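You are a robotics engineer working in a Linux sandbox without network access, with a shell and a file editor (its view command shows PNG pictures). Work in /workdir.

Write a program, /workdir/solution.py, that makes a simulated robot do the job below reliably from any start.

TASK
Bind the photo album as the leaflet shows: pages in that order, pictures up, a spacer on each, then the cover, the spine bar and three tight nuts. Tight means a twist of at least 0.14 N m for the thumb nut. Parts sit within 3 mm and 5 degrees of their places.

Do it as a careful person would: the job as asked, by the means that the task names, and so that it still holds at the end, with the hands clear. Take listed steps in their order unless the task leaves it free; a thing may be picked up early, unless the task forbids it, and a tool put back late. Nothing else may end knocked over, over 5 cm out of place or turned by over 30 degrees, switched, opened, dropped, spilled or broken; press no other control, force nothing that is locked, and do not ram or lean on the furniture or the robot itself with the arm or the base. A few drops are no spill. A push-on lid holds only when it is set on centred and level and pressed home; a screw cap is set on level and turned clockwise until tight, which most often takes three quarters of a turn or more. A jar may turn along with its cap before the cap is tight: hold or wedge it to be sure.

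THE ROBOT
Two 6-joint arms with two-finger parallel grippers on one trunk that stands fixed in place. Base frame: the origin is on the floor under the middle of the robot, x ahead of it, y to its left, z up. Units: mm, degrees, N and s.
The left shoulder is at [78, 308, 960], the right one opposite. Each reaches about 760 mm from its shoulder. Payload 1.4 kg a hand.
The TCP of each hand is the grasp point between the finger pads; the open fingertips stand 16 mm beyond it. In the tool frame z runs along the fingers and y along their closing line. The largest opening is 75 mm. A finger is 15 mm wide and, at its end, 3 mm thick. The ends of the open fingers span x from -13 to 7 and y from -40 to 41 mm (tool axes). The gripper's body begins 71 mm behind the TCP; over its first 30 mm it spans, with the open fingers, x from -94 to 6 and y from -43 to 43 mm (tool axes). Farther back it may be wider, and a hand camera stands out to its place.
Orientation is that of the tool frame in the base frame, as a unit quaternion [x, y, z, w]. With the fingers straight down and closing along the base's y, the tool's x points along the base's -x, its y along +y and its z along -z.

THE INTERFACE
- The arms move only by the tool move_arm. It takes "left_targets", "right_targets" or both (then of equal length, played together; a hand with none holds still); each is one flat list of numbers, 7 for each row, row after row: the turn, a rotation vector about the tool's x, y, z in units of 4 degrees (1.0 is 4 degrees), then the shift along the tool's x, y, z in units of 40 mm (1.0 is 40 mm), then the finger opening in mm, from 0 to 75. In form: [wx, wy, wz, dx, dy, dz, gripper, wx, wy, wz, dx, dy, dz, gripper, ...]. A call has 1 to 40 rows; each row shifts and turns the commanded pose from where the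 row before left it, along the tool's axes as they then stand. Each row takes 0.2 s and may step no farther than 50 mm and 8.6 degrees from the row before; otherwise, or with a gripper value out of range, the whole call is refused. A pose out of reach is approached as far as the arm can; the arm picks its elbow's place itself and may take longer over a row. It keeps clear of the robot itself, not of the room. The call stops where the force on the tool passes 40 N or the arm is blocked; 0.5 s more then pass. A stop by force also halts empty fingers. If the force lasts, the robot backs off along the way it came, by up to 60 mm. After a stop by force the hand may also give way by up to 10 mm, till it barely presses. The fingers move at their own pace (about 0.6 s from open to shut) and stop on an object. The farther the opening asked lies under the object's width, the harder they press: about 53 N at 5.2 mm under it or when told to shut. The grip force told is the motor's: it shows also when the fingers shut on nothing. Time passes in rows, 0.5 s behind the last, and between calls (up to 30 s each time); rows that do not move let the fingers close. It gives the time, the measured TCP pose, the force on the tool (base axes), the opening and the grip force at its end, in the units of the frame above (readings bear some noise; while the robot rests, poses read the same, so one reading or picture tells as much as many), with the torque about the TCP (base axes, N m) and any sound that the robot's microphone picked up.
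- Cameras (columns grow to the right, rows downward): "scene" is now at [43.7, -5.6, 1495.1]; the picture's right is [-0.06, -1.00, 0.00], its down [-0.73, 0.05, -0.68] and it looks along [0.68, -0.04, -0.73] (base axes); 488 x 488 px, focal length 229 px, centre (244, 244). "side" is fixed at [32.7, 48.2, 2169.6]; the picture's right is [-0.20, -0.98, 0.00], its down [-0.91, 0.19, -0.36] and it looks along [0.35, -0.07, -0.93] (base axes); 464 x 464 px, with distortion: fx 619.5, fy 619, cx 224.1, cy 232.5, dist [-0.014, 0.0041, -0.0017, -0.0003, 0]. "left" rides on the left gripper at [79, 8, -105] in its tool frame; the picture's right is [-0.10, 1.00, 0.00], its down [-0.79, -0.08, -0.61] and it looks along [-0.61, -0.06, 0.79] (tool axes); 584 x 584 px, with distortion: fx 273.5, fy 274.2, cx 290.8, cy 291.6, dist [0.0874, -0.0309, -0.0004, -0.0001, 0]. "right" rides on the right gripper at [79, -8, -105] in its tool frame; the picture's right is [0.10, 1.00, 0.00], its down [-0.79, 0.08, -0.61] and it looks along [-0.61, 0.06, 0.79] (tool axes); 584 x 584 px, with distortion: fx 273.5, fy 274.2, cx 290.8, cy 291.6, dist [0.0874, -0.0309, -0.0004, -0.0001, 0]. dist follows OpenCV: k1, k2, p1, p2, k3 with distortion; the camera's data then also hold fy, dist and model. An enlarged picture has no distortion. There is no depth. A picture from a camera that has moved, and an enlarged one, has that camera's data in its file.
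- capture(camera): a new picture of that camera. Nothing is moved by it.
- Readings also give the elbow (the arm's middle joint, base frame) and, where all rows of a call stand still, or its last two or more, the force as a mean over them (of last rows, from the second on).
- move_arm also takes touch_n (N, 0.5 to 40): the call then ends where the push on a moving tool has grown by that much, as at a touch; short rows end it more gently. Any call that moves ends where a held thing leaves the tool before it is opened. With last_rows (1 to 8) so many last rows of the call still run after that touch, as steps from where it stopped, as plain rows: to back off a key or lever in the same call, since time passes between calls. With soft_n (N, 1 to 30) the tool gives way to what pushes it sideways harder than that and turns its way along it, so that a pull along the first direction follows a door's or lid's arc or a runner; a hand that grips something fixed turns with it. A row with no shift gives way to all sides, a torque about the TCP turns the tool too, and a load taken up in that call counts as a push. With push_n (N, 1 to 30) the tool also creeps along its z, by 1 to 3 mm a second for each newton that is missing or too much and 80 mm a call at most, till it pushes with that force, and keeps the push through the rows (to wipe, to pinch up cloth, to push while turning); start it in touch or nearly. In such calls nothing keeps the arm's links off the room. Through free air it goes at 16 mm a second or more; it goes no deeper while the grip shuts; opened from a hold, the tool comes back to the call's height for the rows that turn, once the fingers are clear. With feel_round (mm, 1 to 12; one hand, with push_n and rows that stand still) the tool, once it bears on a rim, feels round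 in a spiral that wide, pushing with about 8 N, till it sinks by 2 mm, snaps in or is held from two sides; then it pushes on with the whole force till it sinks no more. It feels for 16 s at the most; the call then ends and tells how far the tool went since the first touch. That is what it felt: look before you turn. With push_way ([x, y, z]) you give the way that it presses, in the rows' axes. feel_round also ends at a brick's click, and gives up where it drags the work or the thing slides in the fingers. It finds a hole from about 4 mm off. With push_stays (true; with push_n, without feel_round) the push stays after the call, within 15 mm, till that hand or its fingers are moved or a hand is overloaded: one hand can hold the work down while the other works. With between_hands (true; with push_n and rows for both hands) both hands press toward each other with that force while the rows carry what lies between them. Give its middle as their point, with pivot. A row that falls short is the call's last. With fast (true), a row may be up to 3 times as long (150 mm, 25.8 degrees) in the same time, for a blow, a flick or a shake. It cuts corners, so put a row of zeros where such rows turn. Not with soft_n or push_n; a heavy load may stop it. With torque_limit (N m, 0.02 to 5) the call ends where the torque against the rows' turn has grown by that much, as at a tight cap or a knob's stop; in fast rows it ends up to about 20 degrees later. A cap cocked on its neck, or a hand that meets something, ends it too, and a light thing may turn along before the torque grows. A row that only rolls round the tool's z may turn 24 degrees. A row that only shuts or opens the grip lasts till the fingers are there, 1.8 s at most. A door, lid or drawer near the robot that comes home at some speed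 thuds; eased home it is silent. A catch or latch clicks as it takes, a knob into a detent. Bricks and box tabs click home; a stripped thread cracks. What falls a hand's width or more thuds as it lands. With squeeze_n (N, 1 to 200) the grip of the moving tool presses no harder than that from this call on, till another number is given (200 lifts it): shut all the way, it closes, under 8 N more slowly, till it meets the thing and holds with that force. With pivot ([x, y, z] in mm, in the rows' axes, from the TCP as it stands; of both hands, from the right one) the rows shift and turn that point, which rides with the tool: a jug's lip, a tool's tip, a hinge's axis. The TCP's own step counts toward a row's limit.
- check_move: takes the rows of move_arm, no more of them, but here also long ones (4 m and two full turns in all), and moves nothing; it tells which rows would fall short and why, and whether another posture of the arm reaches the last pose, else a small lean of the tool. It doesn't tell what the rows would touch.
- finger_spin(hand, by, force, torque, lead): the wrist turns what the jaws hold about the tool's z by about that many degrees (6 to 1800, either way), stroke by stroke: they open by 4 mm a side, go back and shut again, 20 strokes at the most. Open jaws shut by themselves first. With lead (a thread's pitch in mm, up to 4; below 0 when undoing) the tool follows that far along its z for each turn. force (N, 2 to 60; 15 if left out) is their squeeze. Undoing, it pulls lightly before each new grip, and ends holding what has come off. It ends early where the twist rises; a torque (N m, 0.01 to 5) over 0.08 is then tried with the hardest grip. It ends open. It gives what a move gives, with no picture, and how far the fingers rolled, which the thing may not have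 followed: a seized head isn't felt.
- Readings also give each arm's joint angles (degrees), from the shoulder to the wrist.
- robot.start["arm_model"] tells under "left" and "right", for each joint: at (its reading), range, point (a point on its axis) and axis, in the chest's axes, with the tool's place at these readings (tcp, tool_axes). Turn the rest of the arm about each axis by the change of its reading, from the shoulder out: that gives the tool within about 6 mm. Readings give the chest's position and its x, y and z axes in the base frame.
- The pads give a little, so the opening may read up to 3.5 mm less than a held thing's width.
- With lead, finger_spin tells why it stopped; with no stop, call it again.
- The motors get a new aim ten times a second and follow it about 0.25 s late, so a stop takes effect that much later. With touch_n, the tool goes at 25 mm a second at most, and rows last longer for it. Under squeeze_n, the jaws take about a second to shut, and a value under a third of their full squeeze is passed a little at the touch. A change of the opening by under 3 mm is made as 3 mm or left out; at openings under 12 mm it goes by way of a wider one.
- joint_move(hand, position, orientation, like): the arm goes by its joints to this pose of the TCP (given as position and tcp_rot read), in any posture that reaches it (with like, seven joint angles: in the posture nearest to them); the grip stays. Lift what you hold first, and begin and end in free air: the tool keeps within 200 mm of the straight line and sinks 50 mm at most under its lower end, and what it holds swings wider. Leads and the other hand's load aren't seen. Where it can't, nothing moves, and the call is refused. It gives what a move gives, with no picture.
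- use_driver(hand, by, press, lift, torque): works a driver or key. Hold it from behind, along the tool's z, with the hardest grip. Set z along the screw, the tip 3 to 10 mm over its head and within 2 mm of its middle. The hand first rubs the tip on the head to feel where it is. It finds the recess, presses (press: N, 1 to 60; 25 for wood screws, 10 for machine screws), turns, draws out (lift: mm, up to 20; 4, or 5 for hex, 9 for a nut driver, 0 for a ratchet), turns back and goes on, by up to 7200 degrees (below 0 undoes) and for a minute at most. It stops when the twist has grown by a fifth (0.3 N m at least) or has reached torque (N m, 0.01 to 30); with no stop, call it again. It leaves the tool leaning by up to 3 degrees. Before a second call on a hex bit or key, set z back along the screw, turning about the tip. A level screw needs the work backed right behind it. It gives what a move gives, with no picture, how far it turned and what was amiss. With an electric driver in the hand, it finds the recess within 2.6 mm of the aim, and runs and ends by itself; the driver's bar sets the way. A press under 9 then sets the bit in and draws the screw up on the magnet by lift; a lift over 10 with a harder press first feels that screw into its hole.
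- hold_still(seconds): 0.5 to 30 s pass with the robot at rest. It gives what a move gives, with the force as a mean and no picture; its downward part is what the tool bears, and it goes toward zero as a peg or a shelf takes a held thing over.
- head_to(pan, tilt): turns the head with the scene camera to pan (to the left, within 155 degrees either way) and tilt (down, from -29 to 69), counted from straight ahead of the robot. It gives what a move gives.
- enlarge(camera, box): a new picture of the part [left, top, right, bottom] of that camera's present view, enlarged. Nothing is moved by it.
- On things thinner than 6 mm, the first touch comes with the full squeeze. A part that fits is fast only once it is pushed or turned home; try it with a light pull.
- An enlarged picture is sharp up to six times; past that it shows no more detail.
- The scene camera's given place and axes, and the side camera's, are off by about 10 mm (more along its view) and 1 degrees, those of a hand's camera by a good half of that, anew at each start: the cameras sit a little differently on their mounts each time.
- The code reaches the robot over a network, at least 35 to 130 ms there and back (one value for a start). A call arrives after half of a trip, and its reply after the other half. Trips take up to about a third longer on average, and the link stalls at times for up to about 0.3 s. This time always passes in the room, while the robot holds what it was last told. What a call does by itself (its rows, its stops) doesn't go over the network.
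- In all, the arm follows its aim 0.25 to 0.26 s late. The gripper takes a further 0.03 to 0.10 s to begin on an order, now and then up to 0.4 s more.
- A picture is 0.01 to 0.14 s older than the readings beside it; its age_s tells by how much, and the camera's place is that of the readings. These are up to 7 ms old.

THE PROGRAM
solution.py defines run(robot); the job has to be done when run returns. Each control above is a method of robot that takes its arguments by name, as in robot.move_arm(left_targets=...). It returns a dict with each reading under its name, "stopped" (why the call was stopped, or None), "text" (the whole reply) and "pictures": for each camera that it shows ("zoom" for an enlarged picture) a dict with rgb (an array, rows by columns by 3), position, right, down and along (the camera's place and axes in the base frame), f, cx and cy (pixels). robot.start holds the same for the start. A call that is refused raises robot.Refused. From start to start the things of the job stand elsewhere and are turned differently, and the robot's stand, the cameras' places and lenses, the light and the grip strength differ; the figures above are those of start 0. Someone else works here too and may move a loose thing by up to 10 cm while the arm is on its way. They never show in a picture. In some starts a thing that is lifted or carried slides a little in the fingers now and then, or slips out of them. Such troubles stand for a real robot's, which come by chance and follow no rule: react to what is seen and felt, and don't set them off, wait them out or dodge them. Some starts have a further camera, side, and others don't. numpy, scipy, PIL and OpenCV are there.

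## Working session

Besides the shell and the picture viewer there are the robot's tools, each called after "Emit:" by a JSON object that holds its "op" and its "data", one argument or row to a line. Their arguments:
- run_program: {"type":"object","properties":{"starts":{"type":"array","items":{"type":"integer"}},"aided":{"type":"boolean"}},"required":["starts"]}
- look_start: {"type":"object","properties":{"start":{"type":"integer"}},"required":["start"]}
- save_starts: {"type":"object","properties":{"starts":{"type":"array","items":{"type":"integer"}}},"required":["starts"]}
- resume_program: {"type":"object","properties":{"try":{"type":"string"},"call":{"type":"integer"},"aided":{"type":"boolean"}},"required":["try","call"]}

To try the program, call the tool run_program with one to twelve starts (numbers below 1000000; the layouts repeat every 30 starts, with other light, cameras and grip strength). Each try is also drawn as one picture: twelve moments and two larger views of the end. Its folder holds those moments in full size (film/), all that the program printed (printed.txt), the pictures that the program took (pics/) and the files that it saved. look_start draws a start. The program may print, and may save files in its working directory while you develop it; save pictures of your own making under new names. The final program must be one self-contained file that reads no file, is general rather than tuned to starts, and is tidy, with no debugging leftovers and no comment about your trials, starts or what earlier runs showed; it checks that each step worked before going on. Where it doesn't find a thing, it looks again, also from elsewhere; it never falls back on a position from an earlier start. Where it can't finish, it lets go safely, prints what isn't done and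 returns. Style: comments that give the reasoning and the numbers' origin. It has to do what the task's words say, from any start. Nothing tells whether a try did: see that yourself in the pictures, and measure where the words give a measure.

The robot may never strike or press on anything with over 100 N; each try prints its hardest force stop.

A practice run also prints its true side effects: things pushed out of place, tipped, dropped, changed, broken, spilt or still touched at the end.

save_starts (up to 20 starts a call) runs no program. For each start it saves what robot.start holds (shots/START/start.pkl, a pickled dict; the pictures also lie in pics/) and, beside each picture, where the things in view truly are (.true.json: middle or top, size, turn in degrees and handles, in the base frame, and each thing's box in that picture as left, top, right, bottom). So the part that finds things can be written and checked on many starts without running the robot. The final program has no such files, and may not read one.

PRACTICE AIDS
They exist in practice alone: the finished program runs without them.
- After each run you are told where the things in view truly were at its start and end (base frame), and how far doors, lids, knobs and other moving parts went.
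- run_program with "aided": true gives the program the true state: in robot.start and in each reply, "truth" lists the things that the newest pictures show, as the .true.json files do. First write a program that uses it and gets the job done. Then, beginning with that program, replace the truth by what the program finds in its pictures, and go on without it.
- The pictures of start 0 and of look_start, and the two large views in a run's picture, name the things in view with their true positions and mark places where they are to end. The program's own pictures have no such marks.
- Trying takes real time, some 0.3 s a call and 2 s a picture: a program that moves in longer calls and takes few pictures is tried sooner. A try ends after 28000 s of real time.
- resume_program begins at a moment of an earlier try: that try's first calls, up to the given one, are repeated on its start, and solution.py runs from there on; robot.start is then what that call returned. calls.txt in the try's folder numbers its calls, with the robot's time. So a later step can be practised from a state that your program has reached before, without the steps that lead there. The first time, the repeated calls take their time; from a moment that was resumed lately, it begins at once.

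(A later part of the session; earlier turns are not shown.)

```bash
cd /workdir; ls; ls src runs; wc -l src/*; cat src/a_head.py src/b_geom.py
```

```text
am.py
am2.py
ba.py
fb.py
kin.py
mont.py
off.py
pics
poses9.pkl
poses9b.pkl
runs
shots
solution.py
src
start0
t.py
t2.py
v
runs:
003_start5
004_start0
005_start0
006_start6
007_start0
007_start11
008_start0
008_start1
008_start2
008_start3
008_start4
008_start5
008_start6
008_start7
008_start8
008_start9
009_start1
009_start17
009_start6
010_start6

src:
a_head.py
b_geom.py
c_vision.py
d_things.py
dev.py
e_arm.py
x1.py
x_base.py
   12 src/a_head.py
   71 src/b_geom.py
  266 src/c_vision.py
   69 src/d_things.py
    5 src/dev.py
  270 src/e_arm.py
   30 src/x1.py
  110 src/x_base.py
  833 total
"""Binds the photo album."""
import functools
import itertools
from typing import NamedTuple

import cv2
import numpy as np
from scipy import ndimage
from scipy.optimize import linear_sum_assignment
from scipy.spatial.transform import Rotation


# ---------------------------------------------------------------- geometry
# Poses are 4 x 4 matrices; lengths are in mm and angles in degrees throughout.

def unit(v):
    v = np.asarray(v, float)
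    return v / np.linalg.norm(v, axis=-1, keepdims=True)


def rot(v):
    return Rotation.from_rotvec(np.radians(np.asarray(v, float))).as_matrix()


def rotvec(R):
    return np.degrees(Rotation.from_matrix(R).as_rotvec())


def pose(R=None, p=(0, 0, 0)):
    T = np.eye(4)
    if R is not None:
        T[:3, :3] = R
    T[:3, 3] = p
    return T


def shift(x=0, y=0, z=0):
    return pose(p=(x, y, z))


def turn(x=0, y=0, z=0):
    return pose(rot((x, y, z)))


def inv(T):
    return pose(T[:3, :3].T, -T[:3, :3].T @ T[:3, 3])


def apply(T, X):
    return np.asarray(X, float) @ T[:3, :3].T + T[:3, 3]


def axes(z, y):
    """The pose at the origin whose z axis is z and whose y axis is nearest to y."""
    z = unit(z)
    y = unit(y - z * (z @ np.asarray(y, float)))
    return pose(np.c_[np.cross(y, z), y, z])


def motion(x, centre):
    """The rigid motion that turns by x[:3] about a centre and then shifts by x[3:]."""
    R = rot(x[:3])
    return pose(R, centre - R @ centre + x[3:])


def offset(A, B):
    """Turn and shift, in the outer frame's axes, that lead from pose A to pose B."""
    return np.r_[rotvec(B[:3, :3] @ A[:3, :3].T), B[:3, 3] - A[:3, 3]]


def gap(A, B):
    x = offset(A, B)
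    return np.linalg.norm(x[3:]), np.linalg.norm(x[:3])


def blend(A, B, s):
    return motion(s * offset(A, B), A[:3, 3]) @ A


def heading(T):
    return np.degrees(np.arctan2(T[1, 0], T[0, 0]))
```

```bash
cd /workdir; cat src/c_vision.py
```

```text
# ---------------------------------------------------------------- pictures

class View:
    """One picture with its lens and the pose T that its camera is believed to have."""

    def __init__(self, picture, T):
        self.rgb = picture['rgb']
        self.f = np.array([picture['f'], picture.get('fy', picture['f'])], float)
        # The given centre counts from the picture's corner, arrays count from the first pixel's middle.
        self.c = np.array([picture['cx'], picture['cy']], float) - 0.5
        self.dist = np.asarray(picture.get('dist', np.zeros(5)), float)
        self.size = self.rgb.shape[0]
        self.T = T
        self.screens, self.balls = [], np.zeros((0, 4))      # the things and arms that may be in the way
        # On a logarithmic scale an edge is as strong in the shade as in the light.
        self.log = np.log(cv2.GaussianBlur(self.rgb.astype(np.float32), (0, 0), 0.7) + 12)

    @property
    def eye(self):
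        return self.T[:3, 3]

    def bend(self, u):
        a, b = u[..., 0], u[..., 1]
        k1, k2, p1, p2, _ = self.dist
        r2 = np.minimum(a * a + b * b, 2.5)
        k = 1 + k1 * r2 + k2 * r2 * r2
        return np.stack([a * k + 2 * p1 * a * b + p2 * (r2 + 2 * a * a),
                         b * k + p1 * (r2 + 2 * b * b) + 2 * p2 * a * b], -1)

    def px(self, X):
        x = apply(inv(self.T), X)
        return self.bend(x[..., :2] / np.maximum(x[..., 2:], 1e-3)) * self.f + self.c

    def ray(self, pixel):
        v = u = (np.asarray(pixel, float) - self.c) / self.f
        for _ in range(8):
            u = u + v - self.bend(u)
        return unit(np.concatenate([u, np.ones_like(u[..., :1])], -1) @ self.T[:3, :3].T)

    def on_level(self, pixel, z):
        d = self.ray(pixel)
        return self.eye + d * (z - self.eye[2]) / d[..., 2:]

    def shows(self, pixel, margin=0):
        return ((pixel >= margin) & (pixel <= self.size - 1 - margin)).all(-1)

    def colours(self, X):
        return sample(self.rgb, self.px(X)).astype(np.float32)


def sample(image, pixel):
    """Bilinear values of an image at an array of pixel positions."""
    flat = np.clip(pixel, -9, 9999).astype(np.float32).reshape(-1, 2)
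    rows = np.resize(flat, (-(-len(flat) // 1024), 1024, 2))
    values = cv2.remap(image, rows, None, cv2.INTER_LINEAR, borderMode=cv2.BORDER_REPLICATE)
    return values.reshape(-1, *image.shape[2:])[:len(flat)].reshape(*pixel.shape[:-1], *image.shape[2:])


class Shape:
    """A thing as the edges that a camera can see of it, and as boxes that hide what is behind."""

    def __init__(self):
        self.boxes, self.rods, self.rows = [], [], np.zeros((0, 12))

    def line(self, a, b, n1, n2=(0, 0, 0), step=2.0):
        """An edge between faces with the normals n1 and n2, or a line drawn on the face n1."""
        a, b = np.asarray(a, float), np.asarray(b, float)
        n = max(int(np.linalg.norm(b - a) / step), 1)
        points = a + np.outer((np.arange(n) + 0.5) / n, b - a)
        rest = np.r_[unit(b - a), n1, n2]
        self.rows = np.vstack([self.rows, np.c_[points, np.tile(rest, (n, 1))]])
        return self

    def ring(self, x, y, z, radius, n=16):
        a = np.arange(n) * 2 * np.pi / n
        c, s, o = np.cos(a), np.sin(a), np.zeros(n)
        self.rows = np.vstack([self.rows, np.c_[x + radius * c, y + radius * s, o + z, -s, c, o, o, o, o + 1, o, o, o]])
        return self

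    def box(self, *spans, edges=True):
        spans = np.array(spans, float)
        self.boxes.append(spans)
        for k, i, j in itertools.product(range(3 * edges), (0, 1), (0, 1)):
            a, b = (k + 1) % 3, (k + 2) % 3
            ends = np.zeros((2, 3))
            ends[:, k], ends[:, a], ends[:, b] = spans[k], spans[a, i], spans[b, j]
            self.line(*ends, np.eye(3)[a] * (2 * i - 1), np.eye(3)[b] * (2 * j - 1))
        return self

    def rod(self, x, y, low, high, radius):
        self.rods.append((x, y, low, high, radius))
        return self

    def edges(self, T, eye):
        """Points and directions of the edges that face an eye, with the thing at pose T."""
        eye = apply(inv(T), eye)
        P, D, N1, N2 = np.split(self.rows, 4, axis=1)
        sight = unit(eye - P)
        # An edge between two visible faces of one colour is too faint to be of use.
        facing = ((sight * N1).sum(1) > 0.02) != ((sight * N2).sum(1) > 0.02)
        P, D = [P[facing]], [D[facing]]
        for x, y, low, high, radius in self.rods:
            side = radius * unit([eye[1] - y, x - eye[0], 0])
            axis = np.array([[x, y, z] for z in np.arange(low + 0.75, high, 1.5)])
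            P += [axis + side, axis - side]
            D += [np.tile([0, 0, 1.0], (2 * len(axis), 1))]
        return apply(T, np.vstack(P)), np.vstack(D) @ T[:3, :3].T


def hidden(points, eye, things, balls):
    """Which points lie behind a box of one of the things (shape, pose) or a ball (x, y, z, radius)."""
    behind = np.zeros(len(points), bool)
    for shape, T in things:
        P = apply(inv(T), points)
        D = apply(inv(T), eye) - P + 1e-9
        for spans in shape.boxes:
            # The boxes are shrunk a little, so that they don't hide their own edges.
            t0, t1 = (spans[:, 0] + 0.3 - P) / D, (spans[:, 1] - 0.3 - P) / D
            near, far = np.minimum(t0, t1).max(1), np.maximum(t0, t1).min(1)
            behind |= (near < far) & (far > 0) & (near < 1)
    centres = balls[:, :3] - eye
    depth = unit(points - eye) @ centres.T
    pierced = (centres ** 2).sum(1) - depth ** 2 < balls[:, 3] ** 2
    between = (depth > 30) & (depth < np.linalg.norm(points - eye, axis=1)[:, None])
    return behind | (pierced & between).any(1)


def outline(view, things):
    """The edge points and directions of the things that a view should show."""
    P, D = map(np.vstack, zip(*(shape.edges(T, view.eye) for shape, T in things)))
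    keep = view.shows(view.px(P), 4) & ((P - view.eye) @ view.T[:3, 2] > 20)
    P, D = P[keep], D[keep]
    # One point to a cell of 4 pixels, or far and crowded edges would outvote the near ones.
    keep = np.unique(view.px(P) // 4 @ (1, 1000), return_index=True)[1]
    P, D = P[keep], D[keep]
    keep = ~hidden(P, view.eye, [*things, *view.screens], view.balls)
    return P[keep], D[keep]


def probe(view, P, D, centre, spread):
    """Looks for edges along the normals of the predicted ones, as far as the pose is uncertain.

    Gives, for each point, how it moves along its normal with the six numbers of a motion about
    `centre`, and the offsets and weights of the edges found. The unit is the error to be expected
    of one edge point: 0.6 pixels for the picture and 0.15 mm for the model."""
    u = view.px(P)
    along = unit(view.px(P + 0.1 * D) - u + 1e-9)
    normal = along[:, ::-1] * (1, -1)
    J = np.stack([((view.px(apply(motion(0.05 * e, centre), P)) - u) * normal).sum(1) / 0.05 for e in np.eye(6)], 1)
    reach = int(np.clip(2.5 * np.percentile(np.linalg.norm(J @ spread, axis=1), 75) + 3, 4, 70))
    step = 0.5 if reach <= 10 else 1.0
    at = np.arange(-reach - 1, reach + 1.01, step)
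    grid = u[:, None] + at[:, None] * normal[:, None]
    profile = sum(sample(view.log, grid + k * along[:, None]) for k in (-1.5, 0, 1.5)) / 3
    slope = np.linalg.norm(np.gradient(profile, step, axis=1), axis=2) * view.shows(grid, 1)
    a, b, c = slope[:, :-2], slope[:, 1:-1], slope[:, 2:]
    peak = np.where((b > a) & (b >= c) & (a > 0) & (c > 0), b, 0)
    where = at[1:-1] + step * 0.5 * (a - c) / np.minimum(a - 2 * b + c, -1e-9)
    best = np.argsort(-peak, axis=1)[:, :8]
    # Grain gives slopes of about 0.02 a pixel, a clear edge 0.1 and more.
    peak = np.maximum(np.take_along_axis(peak, best, 1) - 0.025, 0)
    where = np.take_along_axis(where, best, 1) * (peak > 0)
    error = np.hypot(0.6, 0.15 * view.f[0] / np.linalg.norm(P - view.eye, axis=1))[:, None]
    return J / error, where / error, peak / (peak + 0.05)


def settle(J, where, weight, x, pull, widths):
    """Draws the motion x to the edges near it, with a kernel that narrows; pull(x) is the prior."""
    for width in widths:
        near = weight * np.exp(-0.5 * ((where - (J @ x)[:, None]) / width) ** 2)
        share = near * weight
        share /= share.sum(1, keepdims=True) + 1e-9
        trust = near.max(1)
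        # Neighbouring points err together: about eight of them count as one measurement.
        H = (J.T * trust) @ J / (8 * width ** 2)
        x = np.linalg.solve(H + pull[0], (J.T * trust) @ (share * where).sum(1) / (8 * width ** 2) + pull[0] @ pull[1])
    return x, trust, H


class Fit(NamedTuple):
    move: np.ndarray      # the rigid motion that brings the things onto their edges
    quality: float        # the share of the predicted edge points that were found, 0 to 1
    qualities: list       # the same for each view
    spread: np.ndarray    # the covariance of the motion's six numbers


def doubt(degrees, mm):
    """The covariance of a pose that is right within about so many degrees and millimetres."""
    return np.diag(np.r_[np.broadcast_to(degrees, 3), np.broadcast_to(mm, 3)] ** 2.0)


def align(views, things, centre, spread, rounds=1):
    """Moves things as one rigid body onto the edges in the views; spread is the doubt about centre."""
    prior, root = np.linalg.inv(spread), np.linalg.cholesky(spread)
    random = np.random.default_rng(0)
    move, centre = np.eye(4), np.asarray(centre, float)
    for scale in [0.6 ** k for k in range(rounds)] + [0.15, 0]:
        moved, middle = [(shape, move @ T) for shape, T in things], apply(move, centre)
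        outlines = [outline(view, moved) for view in views]
        if sum(len(P) for P, _ in outlines) < 12:
            return Fit(move, 0.0, [0.0] * len(views), spread)
        probes = [probe(view, P, D, middle, scale * root) for view, (P, D) in zip(views, outlines) if len(P)]
        J, where, weight = map(np.vstack, zip(*probes))
        pull = prior, offset(move @ shift(*centre), shift(*centre))
        width = max(scale * np.median(np.linalg.norm(J @ root, axis=1)) / 4, 1.5)
        starts = [np.zeros(6)]
        if scale > 0.15:
            # Repeated edges make false minima: try many motions and follow up the best of them.
            trials = random.normal(size=(4000, 6)) @ root.T * scale
            some = random.permutation(len(J))[:300]
            grid = np.arange(-40, 41) * width / 2
            table = (weight[some, :, None] * np.exp(-0.5 * ((where[some, :, None] - grid) / width) ** 2)).max(1)
            cell = np.clip(np.rint(trials @ J[some].T * 2 / width).astype(int) + 40, 0, 80)
            starts += list(trials[np.argsort(-table[np.arange(len(some)), cell].sum(1))[:20]])
        widths = np.r_[np.geomspace(width, 1.0, 10), 1.0, 1.0]
        x, trust, H = max((settle(J, where, weight, x, pull, widths) for x in starts),
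                          key=lambda r: r[1].sum() - 2 * (r[0] - pull[1]) @ prior @ (r[0] - pull[1]))
        move = motion(x, middle) @ move
    parts = np.split(trust, np.cumsum([len(P) for P, _ in outlines])[:-1])
    return Fit(move, trust.mean(), [p.sum() / max(len(p), 12) for p in parts], np.linalg.inv(H + prior))


def carry(views, move):
    """Corrects the pose of a camera's views; the arms, which are seen from it, go along."""
    for view in views:
        view.T = move @ view.T
        view.balls = np.c_[apply(move, view.balls[:, :3]), view.balls[:, 3]]


def level_map(views, z, low, high, pitch):
    """The views redrawn as one map of the level z; rows run along x and columns along y."""
    x, y = (np.arange(a, b, pitch) for a, b in zip(low, high))
    X = np.stack([*np.meshgrid(x, y, indexing='ij'), np.full((len(x), len(y)), z)], -1)
    image, inside = np.zeros(X.shape, np.float32), np.zeros(X.shape[:2], bool)
    for view in views:
        u = view.px(X)
        shown = view.shows(u) & ((X - view.eye) @ view.T[:3, 2] > 20)
        image[shown] = sample(view.log, u)[shown]
        inside |= shown
    return image, inside


def search(views, shape, z, low, high, headings, pitch=2.0):
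    """Where a flat pattern of lines along x and y best fits the level z: (score, pose), best first."""
    image, inside = level_map(views, z, low, high, pitch)
    image = cv2.GaussianBlur(image, (0, 0), 1.0)
    inside = cv2.erode(inside.astype(np.uint8), np.ones((7, 7), np.uint8))
    slopes = np.stack(np.gradient(image, axis=(0, 1)), -1) * inside[..., None, None]
    half = int(np.linalg.norm(shape.rows[:, :2], axis=1).max() / pitch) + 1
    scores = np.zeros((len(headings), *inside.shape), np.float32)
    for score, angle in zip(scores, headings):
        R = rot((0, 0, angle))[:2, :2].astype(np.float32)
        strength = np.linalg.norm(slopes @ R, axis=2)
        for k in (0, 1):
            edge = np.maximum(strength[..., k] - strength[..., 1 - k], 0)
            cells = np.rint(shape.rows[abs(shape.rows[:, 3 + k]) < 0.1, :2] @ R.T / pitch).astype(int) + half
            kernel = np.zeros((2 * half + 1,) * 2, np.float32)
            np.add.at(kernel, tuple(cells.T), 1 / len(shape.rows))
            score += cv2.filter2D(edge / (edge + 0.06), -1, kernel, borderType=cv2.BORDER_CONSTANT)
    best = scores.max(0)
    peaks = np.argwhere((best == ndimage.maximum_filter(best, 5)) & (best > 0.6 * best.max()))
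    found = [(best[i, j], shift(low[0] + i * pitch, low[1] + j * pitch, z) @ turn(z=headings[scores[:, i, j].argmax()]))
             for i, j in peaks]
    return sorted(found, key=lambda item: -item[0])
```

```bash
cd /workdir; cat src/d_things.py src/e_arm.py
```

```text
# ---------------------------------------------------------------- the things
# A part's frame has its origin under its middle hole, z up as in the finished album and x toward
# the spine. The jig's frame, at the foot of its middle post, is the world's. All sizes were
# measured in pictures taken from many sides.

X_AXIS, Y_AXIS, UP = np.eye(3)
POSTS = np.array([[0, -58.0, 0], [0, 0, 0], [0, 58.0, 0]])
TIP = 50.0            # height of the posts
TABLE = -40.0         # the jig holds the album's back 40 mm over the table
RAILS = -25.0         # top of the rails on which the strips lie
PAGE_TOPS = 108.0     # fore-edges of the pages that stand in their rack
SLOT_PITCH = 34.0


def jig_shape():
    """The wooden frame, the album's back in it, and the posts."""
    shape = Shape().box((-129, 20.5), (-94.5, 94.5), (-4.5, 0), edges=False)
    shape.box((-99, 20.5), (-94.5, 94.5), (TABLE, -1), edges=False)
    shape.line((20.6, -93, -0.35), (20.6, 93, -0.35), UP, X_AXIS)
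    shape.line((11.5, -84, -0.3), (11.5, 84, -0.3), UP)
    shape.line((-128.8, -70, -4.4), (-128.8, 70, -4.4), -X_AXIS)
    for s in (-1, 1):
        shape.box((-136.8, -99), sorted((s * 72.8, s * 94.5)), (TABLE, -1), edges=False)
        shape.line((-135, s * 94.65, -0.35), (19, s * 94.65, -0.35), UP, s * Y_AXIS)
        shape.line((-128, s * 85.5, -0.1), (10, s * 85.5, -0.1), UP)
        shape.line((-135, s * 94.8, -39), (19, s * 94.8, -39), s * Y_AXIS)
        shape.line((20, s * 94.6, -38), (20, s * 94.6, -2), s * Y_AXIS, X_AXIS)
        shape.line((-136.8, s * 94.3, -38), (-136.8, s * 94.3, -2), s * Y_AXIS, -X_AXIS)
        shape.line((-136.6, s * 72.8, -38), (-136.6, s * 72.8, -7), -s * Y_AXIS, -X_AXIS)
        shape.line((-136.8, s * 74, -39.2), (-136.8, s * 93, -39.2), -X_AXIS)
    for _, y, _ in POSTS:
        shape.rod(0, y, 0, TIP - 3, 2.5).box((-2, 2), (y - 2, y + 2), (0, TIP), edges=False)
    return shape


def part_shape(spine, leaf=0):
    """A strip with three holes, `spine` thick, with or without a leaf `leaf` thick on it."""
    shape = Shape().box((-129 if leaf else -11, 11), (-85, 85), (0, spine))
    if leaf > spine:
        shape.box((-129, -11.5), (-85, 85), (0, leaf), edges=False)
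        shape.line((-129, -85, leaf), (-129, 85, leaf), UP, -X_AXIS)
        for s in (-1, 1):
            shape.line((-129, s * 85, leaf), (-11.5, s * 85, leaf), UP, s * Y_AXIS)
    for _, y, _ in POSTS:
        shape.ring(0, y, spine, 3.0)
    return shape


def flat_pattern(*rectangles):
    shape = Shape()
    for (x0, x1), (y0, y1) in rectangles:
        corners = [(x0, y0, 0), (x1, y0, 0), (x1, y1, 0), (x0, y1, 0)]
        for a, b in zip(corners, corners[1:] + corners[:1]):
            shape.line(a, b, UP)
    return shape


JIG = jig_shape()
SPACER, BAR, PAGE, COVER = part_shape(3), part_shape(6), part_shape(2, 5), part_shape(5, 5)
# The page rack's frame lies on the level of the pages' tops; its dividers end 80 mm lower.
PAGE_RACK = Shape().box((-100, 100), (-125, 125), (-148, -80), edges=False)
STANDING = shift(0, -2.5, -129) @ axes(Y_AXIS, -X_AXIS)


class Part:
    def __init__(self, name, shape, T):
        self.name, self.shape, self.T = name, shape, T


# ---------------------------------------------------------------- the arms

class Trouble(Exception):
    """A step that could not be done."""


JOINTS = [0, 1, 3, 4, 5, 6]      # the third of the seven readings belongs to no joint


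class Chain:
    """The nominal kinematics of one arm, in the base frame."""

    def __init__(self, model, chest):
        self.at = np.array(model['at'])[JOINTS]
        self.low, self.high = np.array(model['range'], float)[JOINTS].T
        self.low[2] = 20      # the elbow is straight at 14 degrees and must not come near it
        self.points = apply(chest, np.array(model['point'])[JOINTS])
        self.axes = unit(np.array(model['axis'])[JOINTS]) @ chest[:3, :3].T
        self.tool = chest @ pose(Rotation.from_matrix(np.transpose(model['tool_axes'])).as_matrix(), model['tcp'])

    def links(self, q):
        """The tool's pose, and a point and the axis of each joint."""
        R, p, points, directions = np.eye(3), np.zeros(3), [], []
        for step, point, axis in zip(rot(self.axes * (q - self.at)[:, None]), self.points, self.axes):
            points.append(R @ point + p)
            directions.append(R @ axis)
            R = R @ step
            p = points[-1] - R @ point
        return pose(R, p) @ self.tool, np.array(points), np.array(directions)

    def solve(self, T, q):
        """Joint angles near q that give the pose T, whatever their limits; None if there are none."""
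        scale = np.array([3.0, 3, 3, 1, 1, 1])
        for _ in range(40):
            tool, points, directions = self.links(q)
            error = offset(tool, T) * scale
            if abs(error).max() < 0.02:
                return q
            J = twists(directions, points, tool[:3, 3]) * scale[:, None]
            step = np.linalg.solve(J.T @ J + 0.01 * np.eye(6), J.T @ error)
            q = q + step * min(1, 20 / abs(step).max())
        return None


def twists(directions, points, at):
    """How a pose at a place turns and shifts for one degree about each of these axes (columns)."""
    return np.vstack([directions.T, np.radians(np.cross(directions, at - points)).T])


def finger_shape(opening):
    """The outline of the fingers as their own camera sees it, in the tool frame."""
    shape = Shape()
    for s in (-1, 1):
        for a, b, normal in (((5.0, 3.7, 11.6), (5.8, 7.3, -11.9), X_AXIS),
                             ((8.2, 6.7, -16.3), (9.6, 17.2, -43.5), X_AXIS),
                             ((6.7, 0.5, 13.2), (6.6, 2.5, 13.3), X_AXIS),
                             ((4.2, 0.25, 16.2), (-2.9, 0.2, 16.1), -s * Y_AXIS),
                             ((-9.2, -0.2, 13.2), (-51.7, 2.3, -35.5), -s * Y_AXIS)):
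            shape.line(*((np.add(end, (0, opening / 2, 0)) * (1, s, 1)) for end in (a, b)), normal, step=0.7)
    return shape


@functools.lru_cache
def hand_balls(opening):
    """The hand as balls (x, y, z, radius) in the tool frame."""
    balls = []
    # Each finger is a wedge: at the depth z it reaches from x = far to 7 and is 2 r thick.
    for z, far, r in ((14, -7, 2), (10, -11, 2.2), (5, -16, 2.6), (0, -20, 3), (-6, -26, 3.5), (-13, -33, 4),
                      (-21, -42, 5.5), (-31, -55, 7.5), (-44, -80, 11), (-60, -94, 16)):
        for x in np.linspace(far + r, 7 - r, int((7 - far) / (1.6 * r)) + 1):
            balls += [(x, s * (opening / 2 + r), z, r) for s in (-1, 1)]
    balls += [(x, y, -84, 20) for x in np.linspace(-76, -12, 4) for y in np.linspace(-27, 27, 3)]      # the body
    balls += [(-44, 0, z, 36) for z in (-120, -145, -170)]                                            # its motor
    balls += [(x, 0, -125, 12) for x in range(0, 80, 18)] + [(86, 0, -114, 24)]                       # the camera
    return np.array(balls)


class Arm:
    """One arm, moved in the world's frame by a model of where its hand truly is.

    The readings are the motors'; the hand lies some millimetres and degrees from them. The model
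    has 28 numbers, which a Kalman filter learns from what the hand's camera sees: the pose of the
    arm's base (6), the joints' zeros (6), their sag under the hand's weight (3), the play of the
    first joint (1), the camera's seat (6), and a rest (6) that is forgotten as the hand travels."""

    BASE, ZEROS, SAG, PLAY, SEAT, REST = slice(0, 6), slice(6, 12), slice(12, 15), 15, slice(16, 22), slice(22, 28)
    # Means and spreads as found by fitting the model to several arms; the fourth joint errs most.
    MEAN = np.r_[np.zeros(6), 0, 0.5, 0, 2.0, 0, 0, 0, 0.5, 0.5, 0.12, np.zeros(12)]
    SPREAD = np.r_[1, 1, 1.2, 15, 12, 10, 0.7, 1, 1, 2.2, 1.7, 1, 0.3, 0.4, 0.4, 0.04,
                   0.4, 0.4, 0.4, 1, 1, 1, 0.15, 0.15, 0.15, 0.7, 0.7, 0.7]
    # How far (degrees) each joint stays behind its aim by friction; the first one's play is included.
    SLACK = np.array([0.25, 0.25, 0.3, 0.3, 0.2, 0.15])

    def __init__(self, robot, side):
        start = robot.start
        self.robot, self.side, self.sign = robot, side, 1 if side == 'left' else -1
        self.chain = Chain(start['arm_model'][side], pose(np.transpose(start['chest axes']), start['chest position']))
        self.base = np.eye(4)
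        self.state, self.spread = self.MEAN.copy(), np.diag(self.SPREAD ** 2)
        self.sense, self.trim, self.lag = np.zeros(6), np.zeros(6), 0.0
        self.q = np.array(start[side + '_joint angles'])[JOINTS]
        self.read(start)
        self.aim, self.goal = self.reading, self.q
        self.mount = inv(self.reading) @ camera_pose(start['pictures'][side])
        self.grip, self.held = 75.0, None

    # ---- the model

    def read(self, reply):
        self.reply = reply
        self.reading = pose(Rotation.from_quat(reply[self.side + '_tcp_rot']).as_matrix(), reply[self.side + '_position'])
        self.opening = reply[self.side + '_opening']
        self.force = np.array(reply[self.side + '_contact_force'])
        self.torque = np.array(reply[self.side + '_torque'])
        angles = np.array(reply[self.side + '_joint angles'])[JOINTS]
        # The TCP's position is read more finely than the angles of the three large joints.
        tool, points, directions = self.chain.links(angles)
        J = twists(directions, points, tool[:3, 3]) / np.array([0.1, 0.1, 0.1, 0.2, 0.2, 0.2])[:, None]
        error = offset(tool, self.reading) / np.array([0.1, 0.1, 0.1, 0.2, 0.2, 0.2])
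        self.arrive(angles + np.linalg.solve(J.T @ J + np.eye(6) / 0.06 ** 2, J.T @ error))

    def arrive(self, q):
        """Takes note that the motors have come to the angles q."""
        self.lag = np.clip(self.lag + (q[0] - self.q[0]) / max(self.state[self.PLAY], 0.03), -1, 1)
        keep = np.ones(28)
        keep[self.REST] = np.exp(-abs(q - self.q).max() / 12)
        self.state = self.state * keep
        self.spread = self.spread * np.outer(keep, keep) + np.diag((1 - keep ** 2) * self.SPREAD ** 2)
        self.q = q

    def loads(self, q):
        """The lever (100 mm) of the hand's weight about the second, fourth and fifth joint, as columns."""
        tool, points, directions = self.chain.links(q)
        lever = -np.cross(directions, apply(tool, (-25, 0, -85)) - points)[:, 2] / 100
        return np.diag(lever - (0, 4, 0, 0, 0, 0))[:, [1, 3, 4]]

    def bends(self, q):
        return self.state[self.ZEROS] + self.loads(q) @ self.state[self.SAG]

    def mounted(self):
        """The pose of the nominal arm's base in the world, and that of the hand on its tool."""
        seat = self.state[self.SEAT]
        return self.base @ motion(self.state[self.BASE], self.chain.points[0]), pose(rot(seat[:3]), seat[3:])

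    def links(self, q):
        base, seat = self.mounted()
        tool, points, directions = self.chain.links(q + self.bends(q))
        hand = base @ tool @ seat
        return motion(self.state[self.REST], hand[:3, 3]) @ hand, apply(base, points), directions @ base[:3, :3].T

    @property
    def angles(self):
        """The joint angles now, with the first joint's play taken out."""
        return self.q - np.eye(6)[0] * self.lag * self.state[self.PLAY]

    @property
    def hand(self):
        return self.links(self.angles)[0]

    def solve(self, T, seed=None):
        """The joint angles that bring the hand to the world pose T, or None."""
        seed = self.goal if seed is None else np.asarray(seed, float)
        base, seat = self.mounted()
        q = self.chain.solve(inv(base) @ inv(motion(self.state[self.REST], T[:3, 3])) @ T @ inv(seat), seed)
        return None if q is None else q - self.bends(q - self.bends(q))

    def margin(self, q):
        """How far (degrees) the nearest joint is from its limit."""
        return -99.0 if q is None else np.minimum(q - self.chain.low, self.chain.high - q).min()

    def sensitivity(self):
        """How the hand's pose changes with each number of the model."""
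        hand, points, directions = self.links(self.angles)
        at, R, B = hand[:3, 3], hand[:3, :3], self.base[:3, :3]
        J = twists(directions, points, at)
        return np.hstack([twists(B.T, points[:1], at), np.vstack([0 * B, B]), J, J @ self.loads(self.q),
                          -self.lag * J[:, :1], np.kron(np.eye(2), R), np.eye(6)])

    def doubt(self):
        J = self.sensitivity()
        return J @ self.spread @ J.T + doubt(0.05, 0.2)

    def learn(self, hand, spread):
        """Takes in that the hand was seen at this pose, with this doubt left."""
        before = self.doubt()
        gain = self.spread @ self.sensitivity().T @ np.linalg.inv(before)
        for _ in range(3):
            self.state = self.state + gain @ offset(self.hand, hand)
        after = np.linalg.inv(np.linalg.inv(before) + np.linalg.inv(spread + doubt(0.03, 0.1)))
        self.spread = self.spread - gain @ (before - after) @ gain.T

    def balls(self, q=None, opening=None):
        """The hand and the arm as balls in the world."""
        hand, points, directions = self.links(self.angles if q is None else q)
        own = hand_balls(round(self.opening if opening is None else opening))
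        arm = np.vstack([np.linspace(points[1], points[2], 5), np.linspace(points[2], points[3], 7),
                         points[4], points[4] + 0.7 * (points[4] - apply(hand, (-44, 0, -167)))])
        return np.vstack([np.c_[apply(hand, own[:, :3]), own[:, 3]], np.c_[arm, np.full(len(arm), 44.0)]])

    # ---- moving

    def follow(self, path, grip=None, pace=1.0, **options):
        """Moves through a list of joint angles; gives the reason of an early stop, or None.

        Each aim lies ahead of its goal by the joint's slack, on the side toward which it moves."""
        self.grip = self.grip if grip is None else float(grip)
        aims, last = [self.aim], self.goal
        for q in path:
            self.sense = np.clip(self.sense + (q - last) / 0.1, -1, 1)
            self.trim = self.trim * np.exp(-abs(q - last).max() / 25)
            lead = self.trim + self.sense * self.SLACK
            n = int(max(np.divide(gap(aims[-1], self.chain.links(q + lead)[0]), (30, 7))) / pace) + 1
            aims += [self.chain.links(last + (q - last) * (i + 1) / n + lead)[0] for i in range(n)]
            last = q
        self.goal = last
        for k in range(1, len(aims), 40):
            steps = [inv(a) @ b for a, b in zip(aims[k - 1:k + 39], aims[k:k + 40])]
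            rows = [float(v) for D in steps for v in (*rotvec(D[:3, :3]) / 4, *D[:3, 3] / 40, self.grip)]
            reply = self.robot.move_arm(**{self.side + '_targets': rows}, **options)
            if len(path) > 1 and not reply['stopped']:
                self.arrive(path[-2])
            self.read(reply)
            if reply['stopped']:
                log('STOPPED', self.side, reply['stopped'], self.force)  # dev
                self.aim, self.goal = self.reading, self.angles
                self.sense, self.trim = np.zeros(6), np.zeros(6)
                return reply['stopped']
        self.aim = aims[-1]
        return None

    def trace(self, poses, seed=None):
        """The joint angles along a list of world poses, or None where the arm cannot follow them."""
        path = [self.goal if seed is None else seed]
        for T in poses:
            path.append(self.solve(T, path[-1]))
            if self.margin(path[-1]) < 0:
                return None
        return path[1:]

    def line(self, T, step=15.0, **options):
        """Moves the hand along a straight line to T, `step` mm a row."""
        start = self.links(self.goal)[0]
        n = int(max(np.divide(gap(start, T), (step, 5)))) + 1
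        path = self.trace([blend(start, T, (i + 1) / n) for i in range(n)])
        if path is None:
            raise Trouble(f'the {self.side} arm cannot reach far enough')
        return self.follow(path, **options)

    def rebase(self):
        """Lets the next move count from where the arm has come to, not from where it was sent."""
        self.trim = np.clip(self.trim + self.goal - self.angles, -1.2, 1.2)
        self.goal = self.angles

    def home_in(self, T, points=((0, 0, 0),), within=0.8, tries=5):
        """Corrects the hand by its readings until these points of it are that near their places."""
        for _ in range(tries):
            if np.linalg.norm(apply(self.hand, points) - apply(T, points), axis=1).max() < within:
                break
            self.rebase()
            self.line(T)

    def set_grip(self, opening, **options):
        self.follow([self.goal], grip=opening, **options)


def camera_pose(picture):
    R = np.transpose([picture['right'], picture['down'], picture['along']])
    return pose(Rotation.from_matrix(R).as_matrix(), picture['position'])
```

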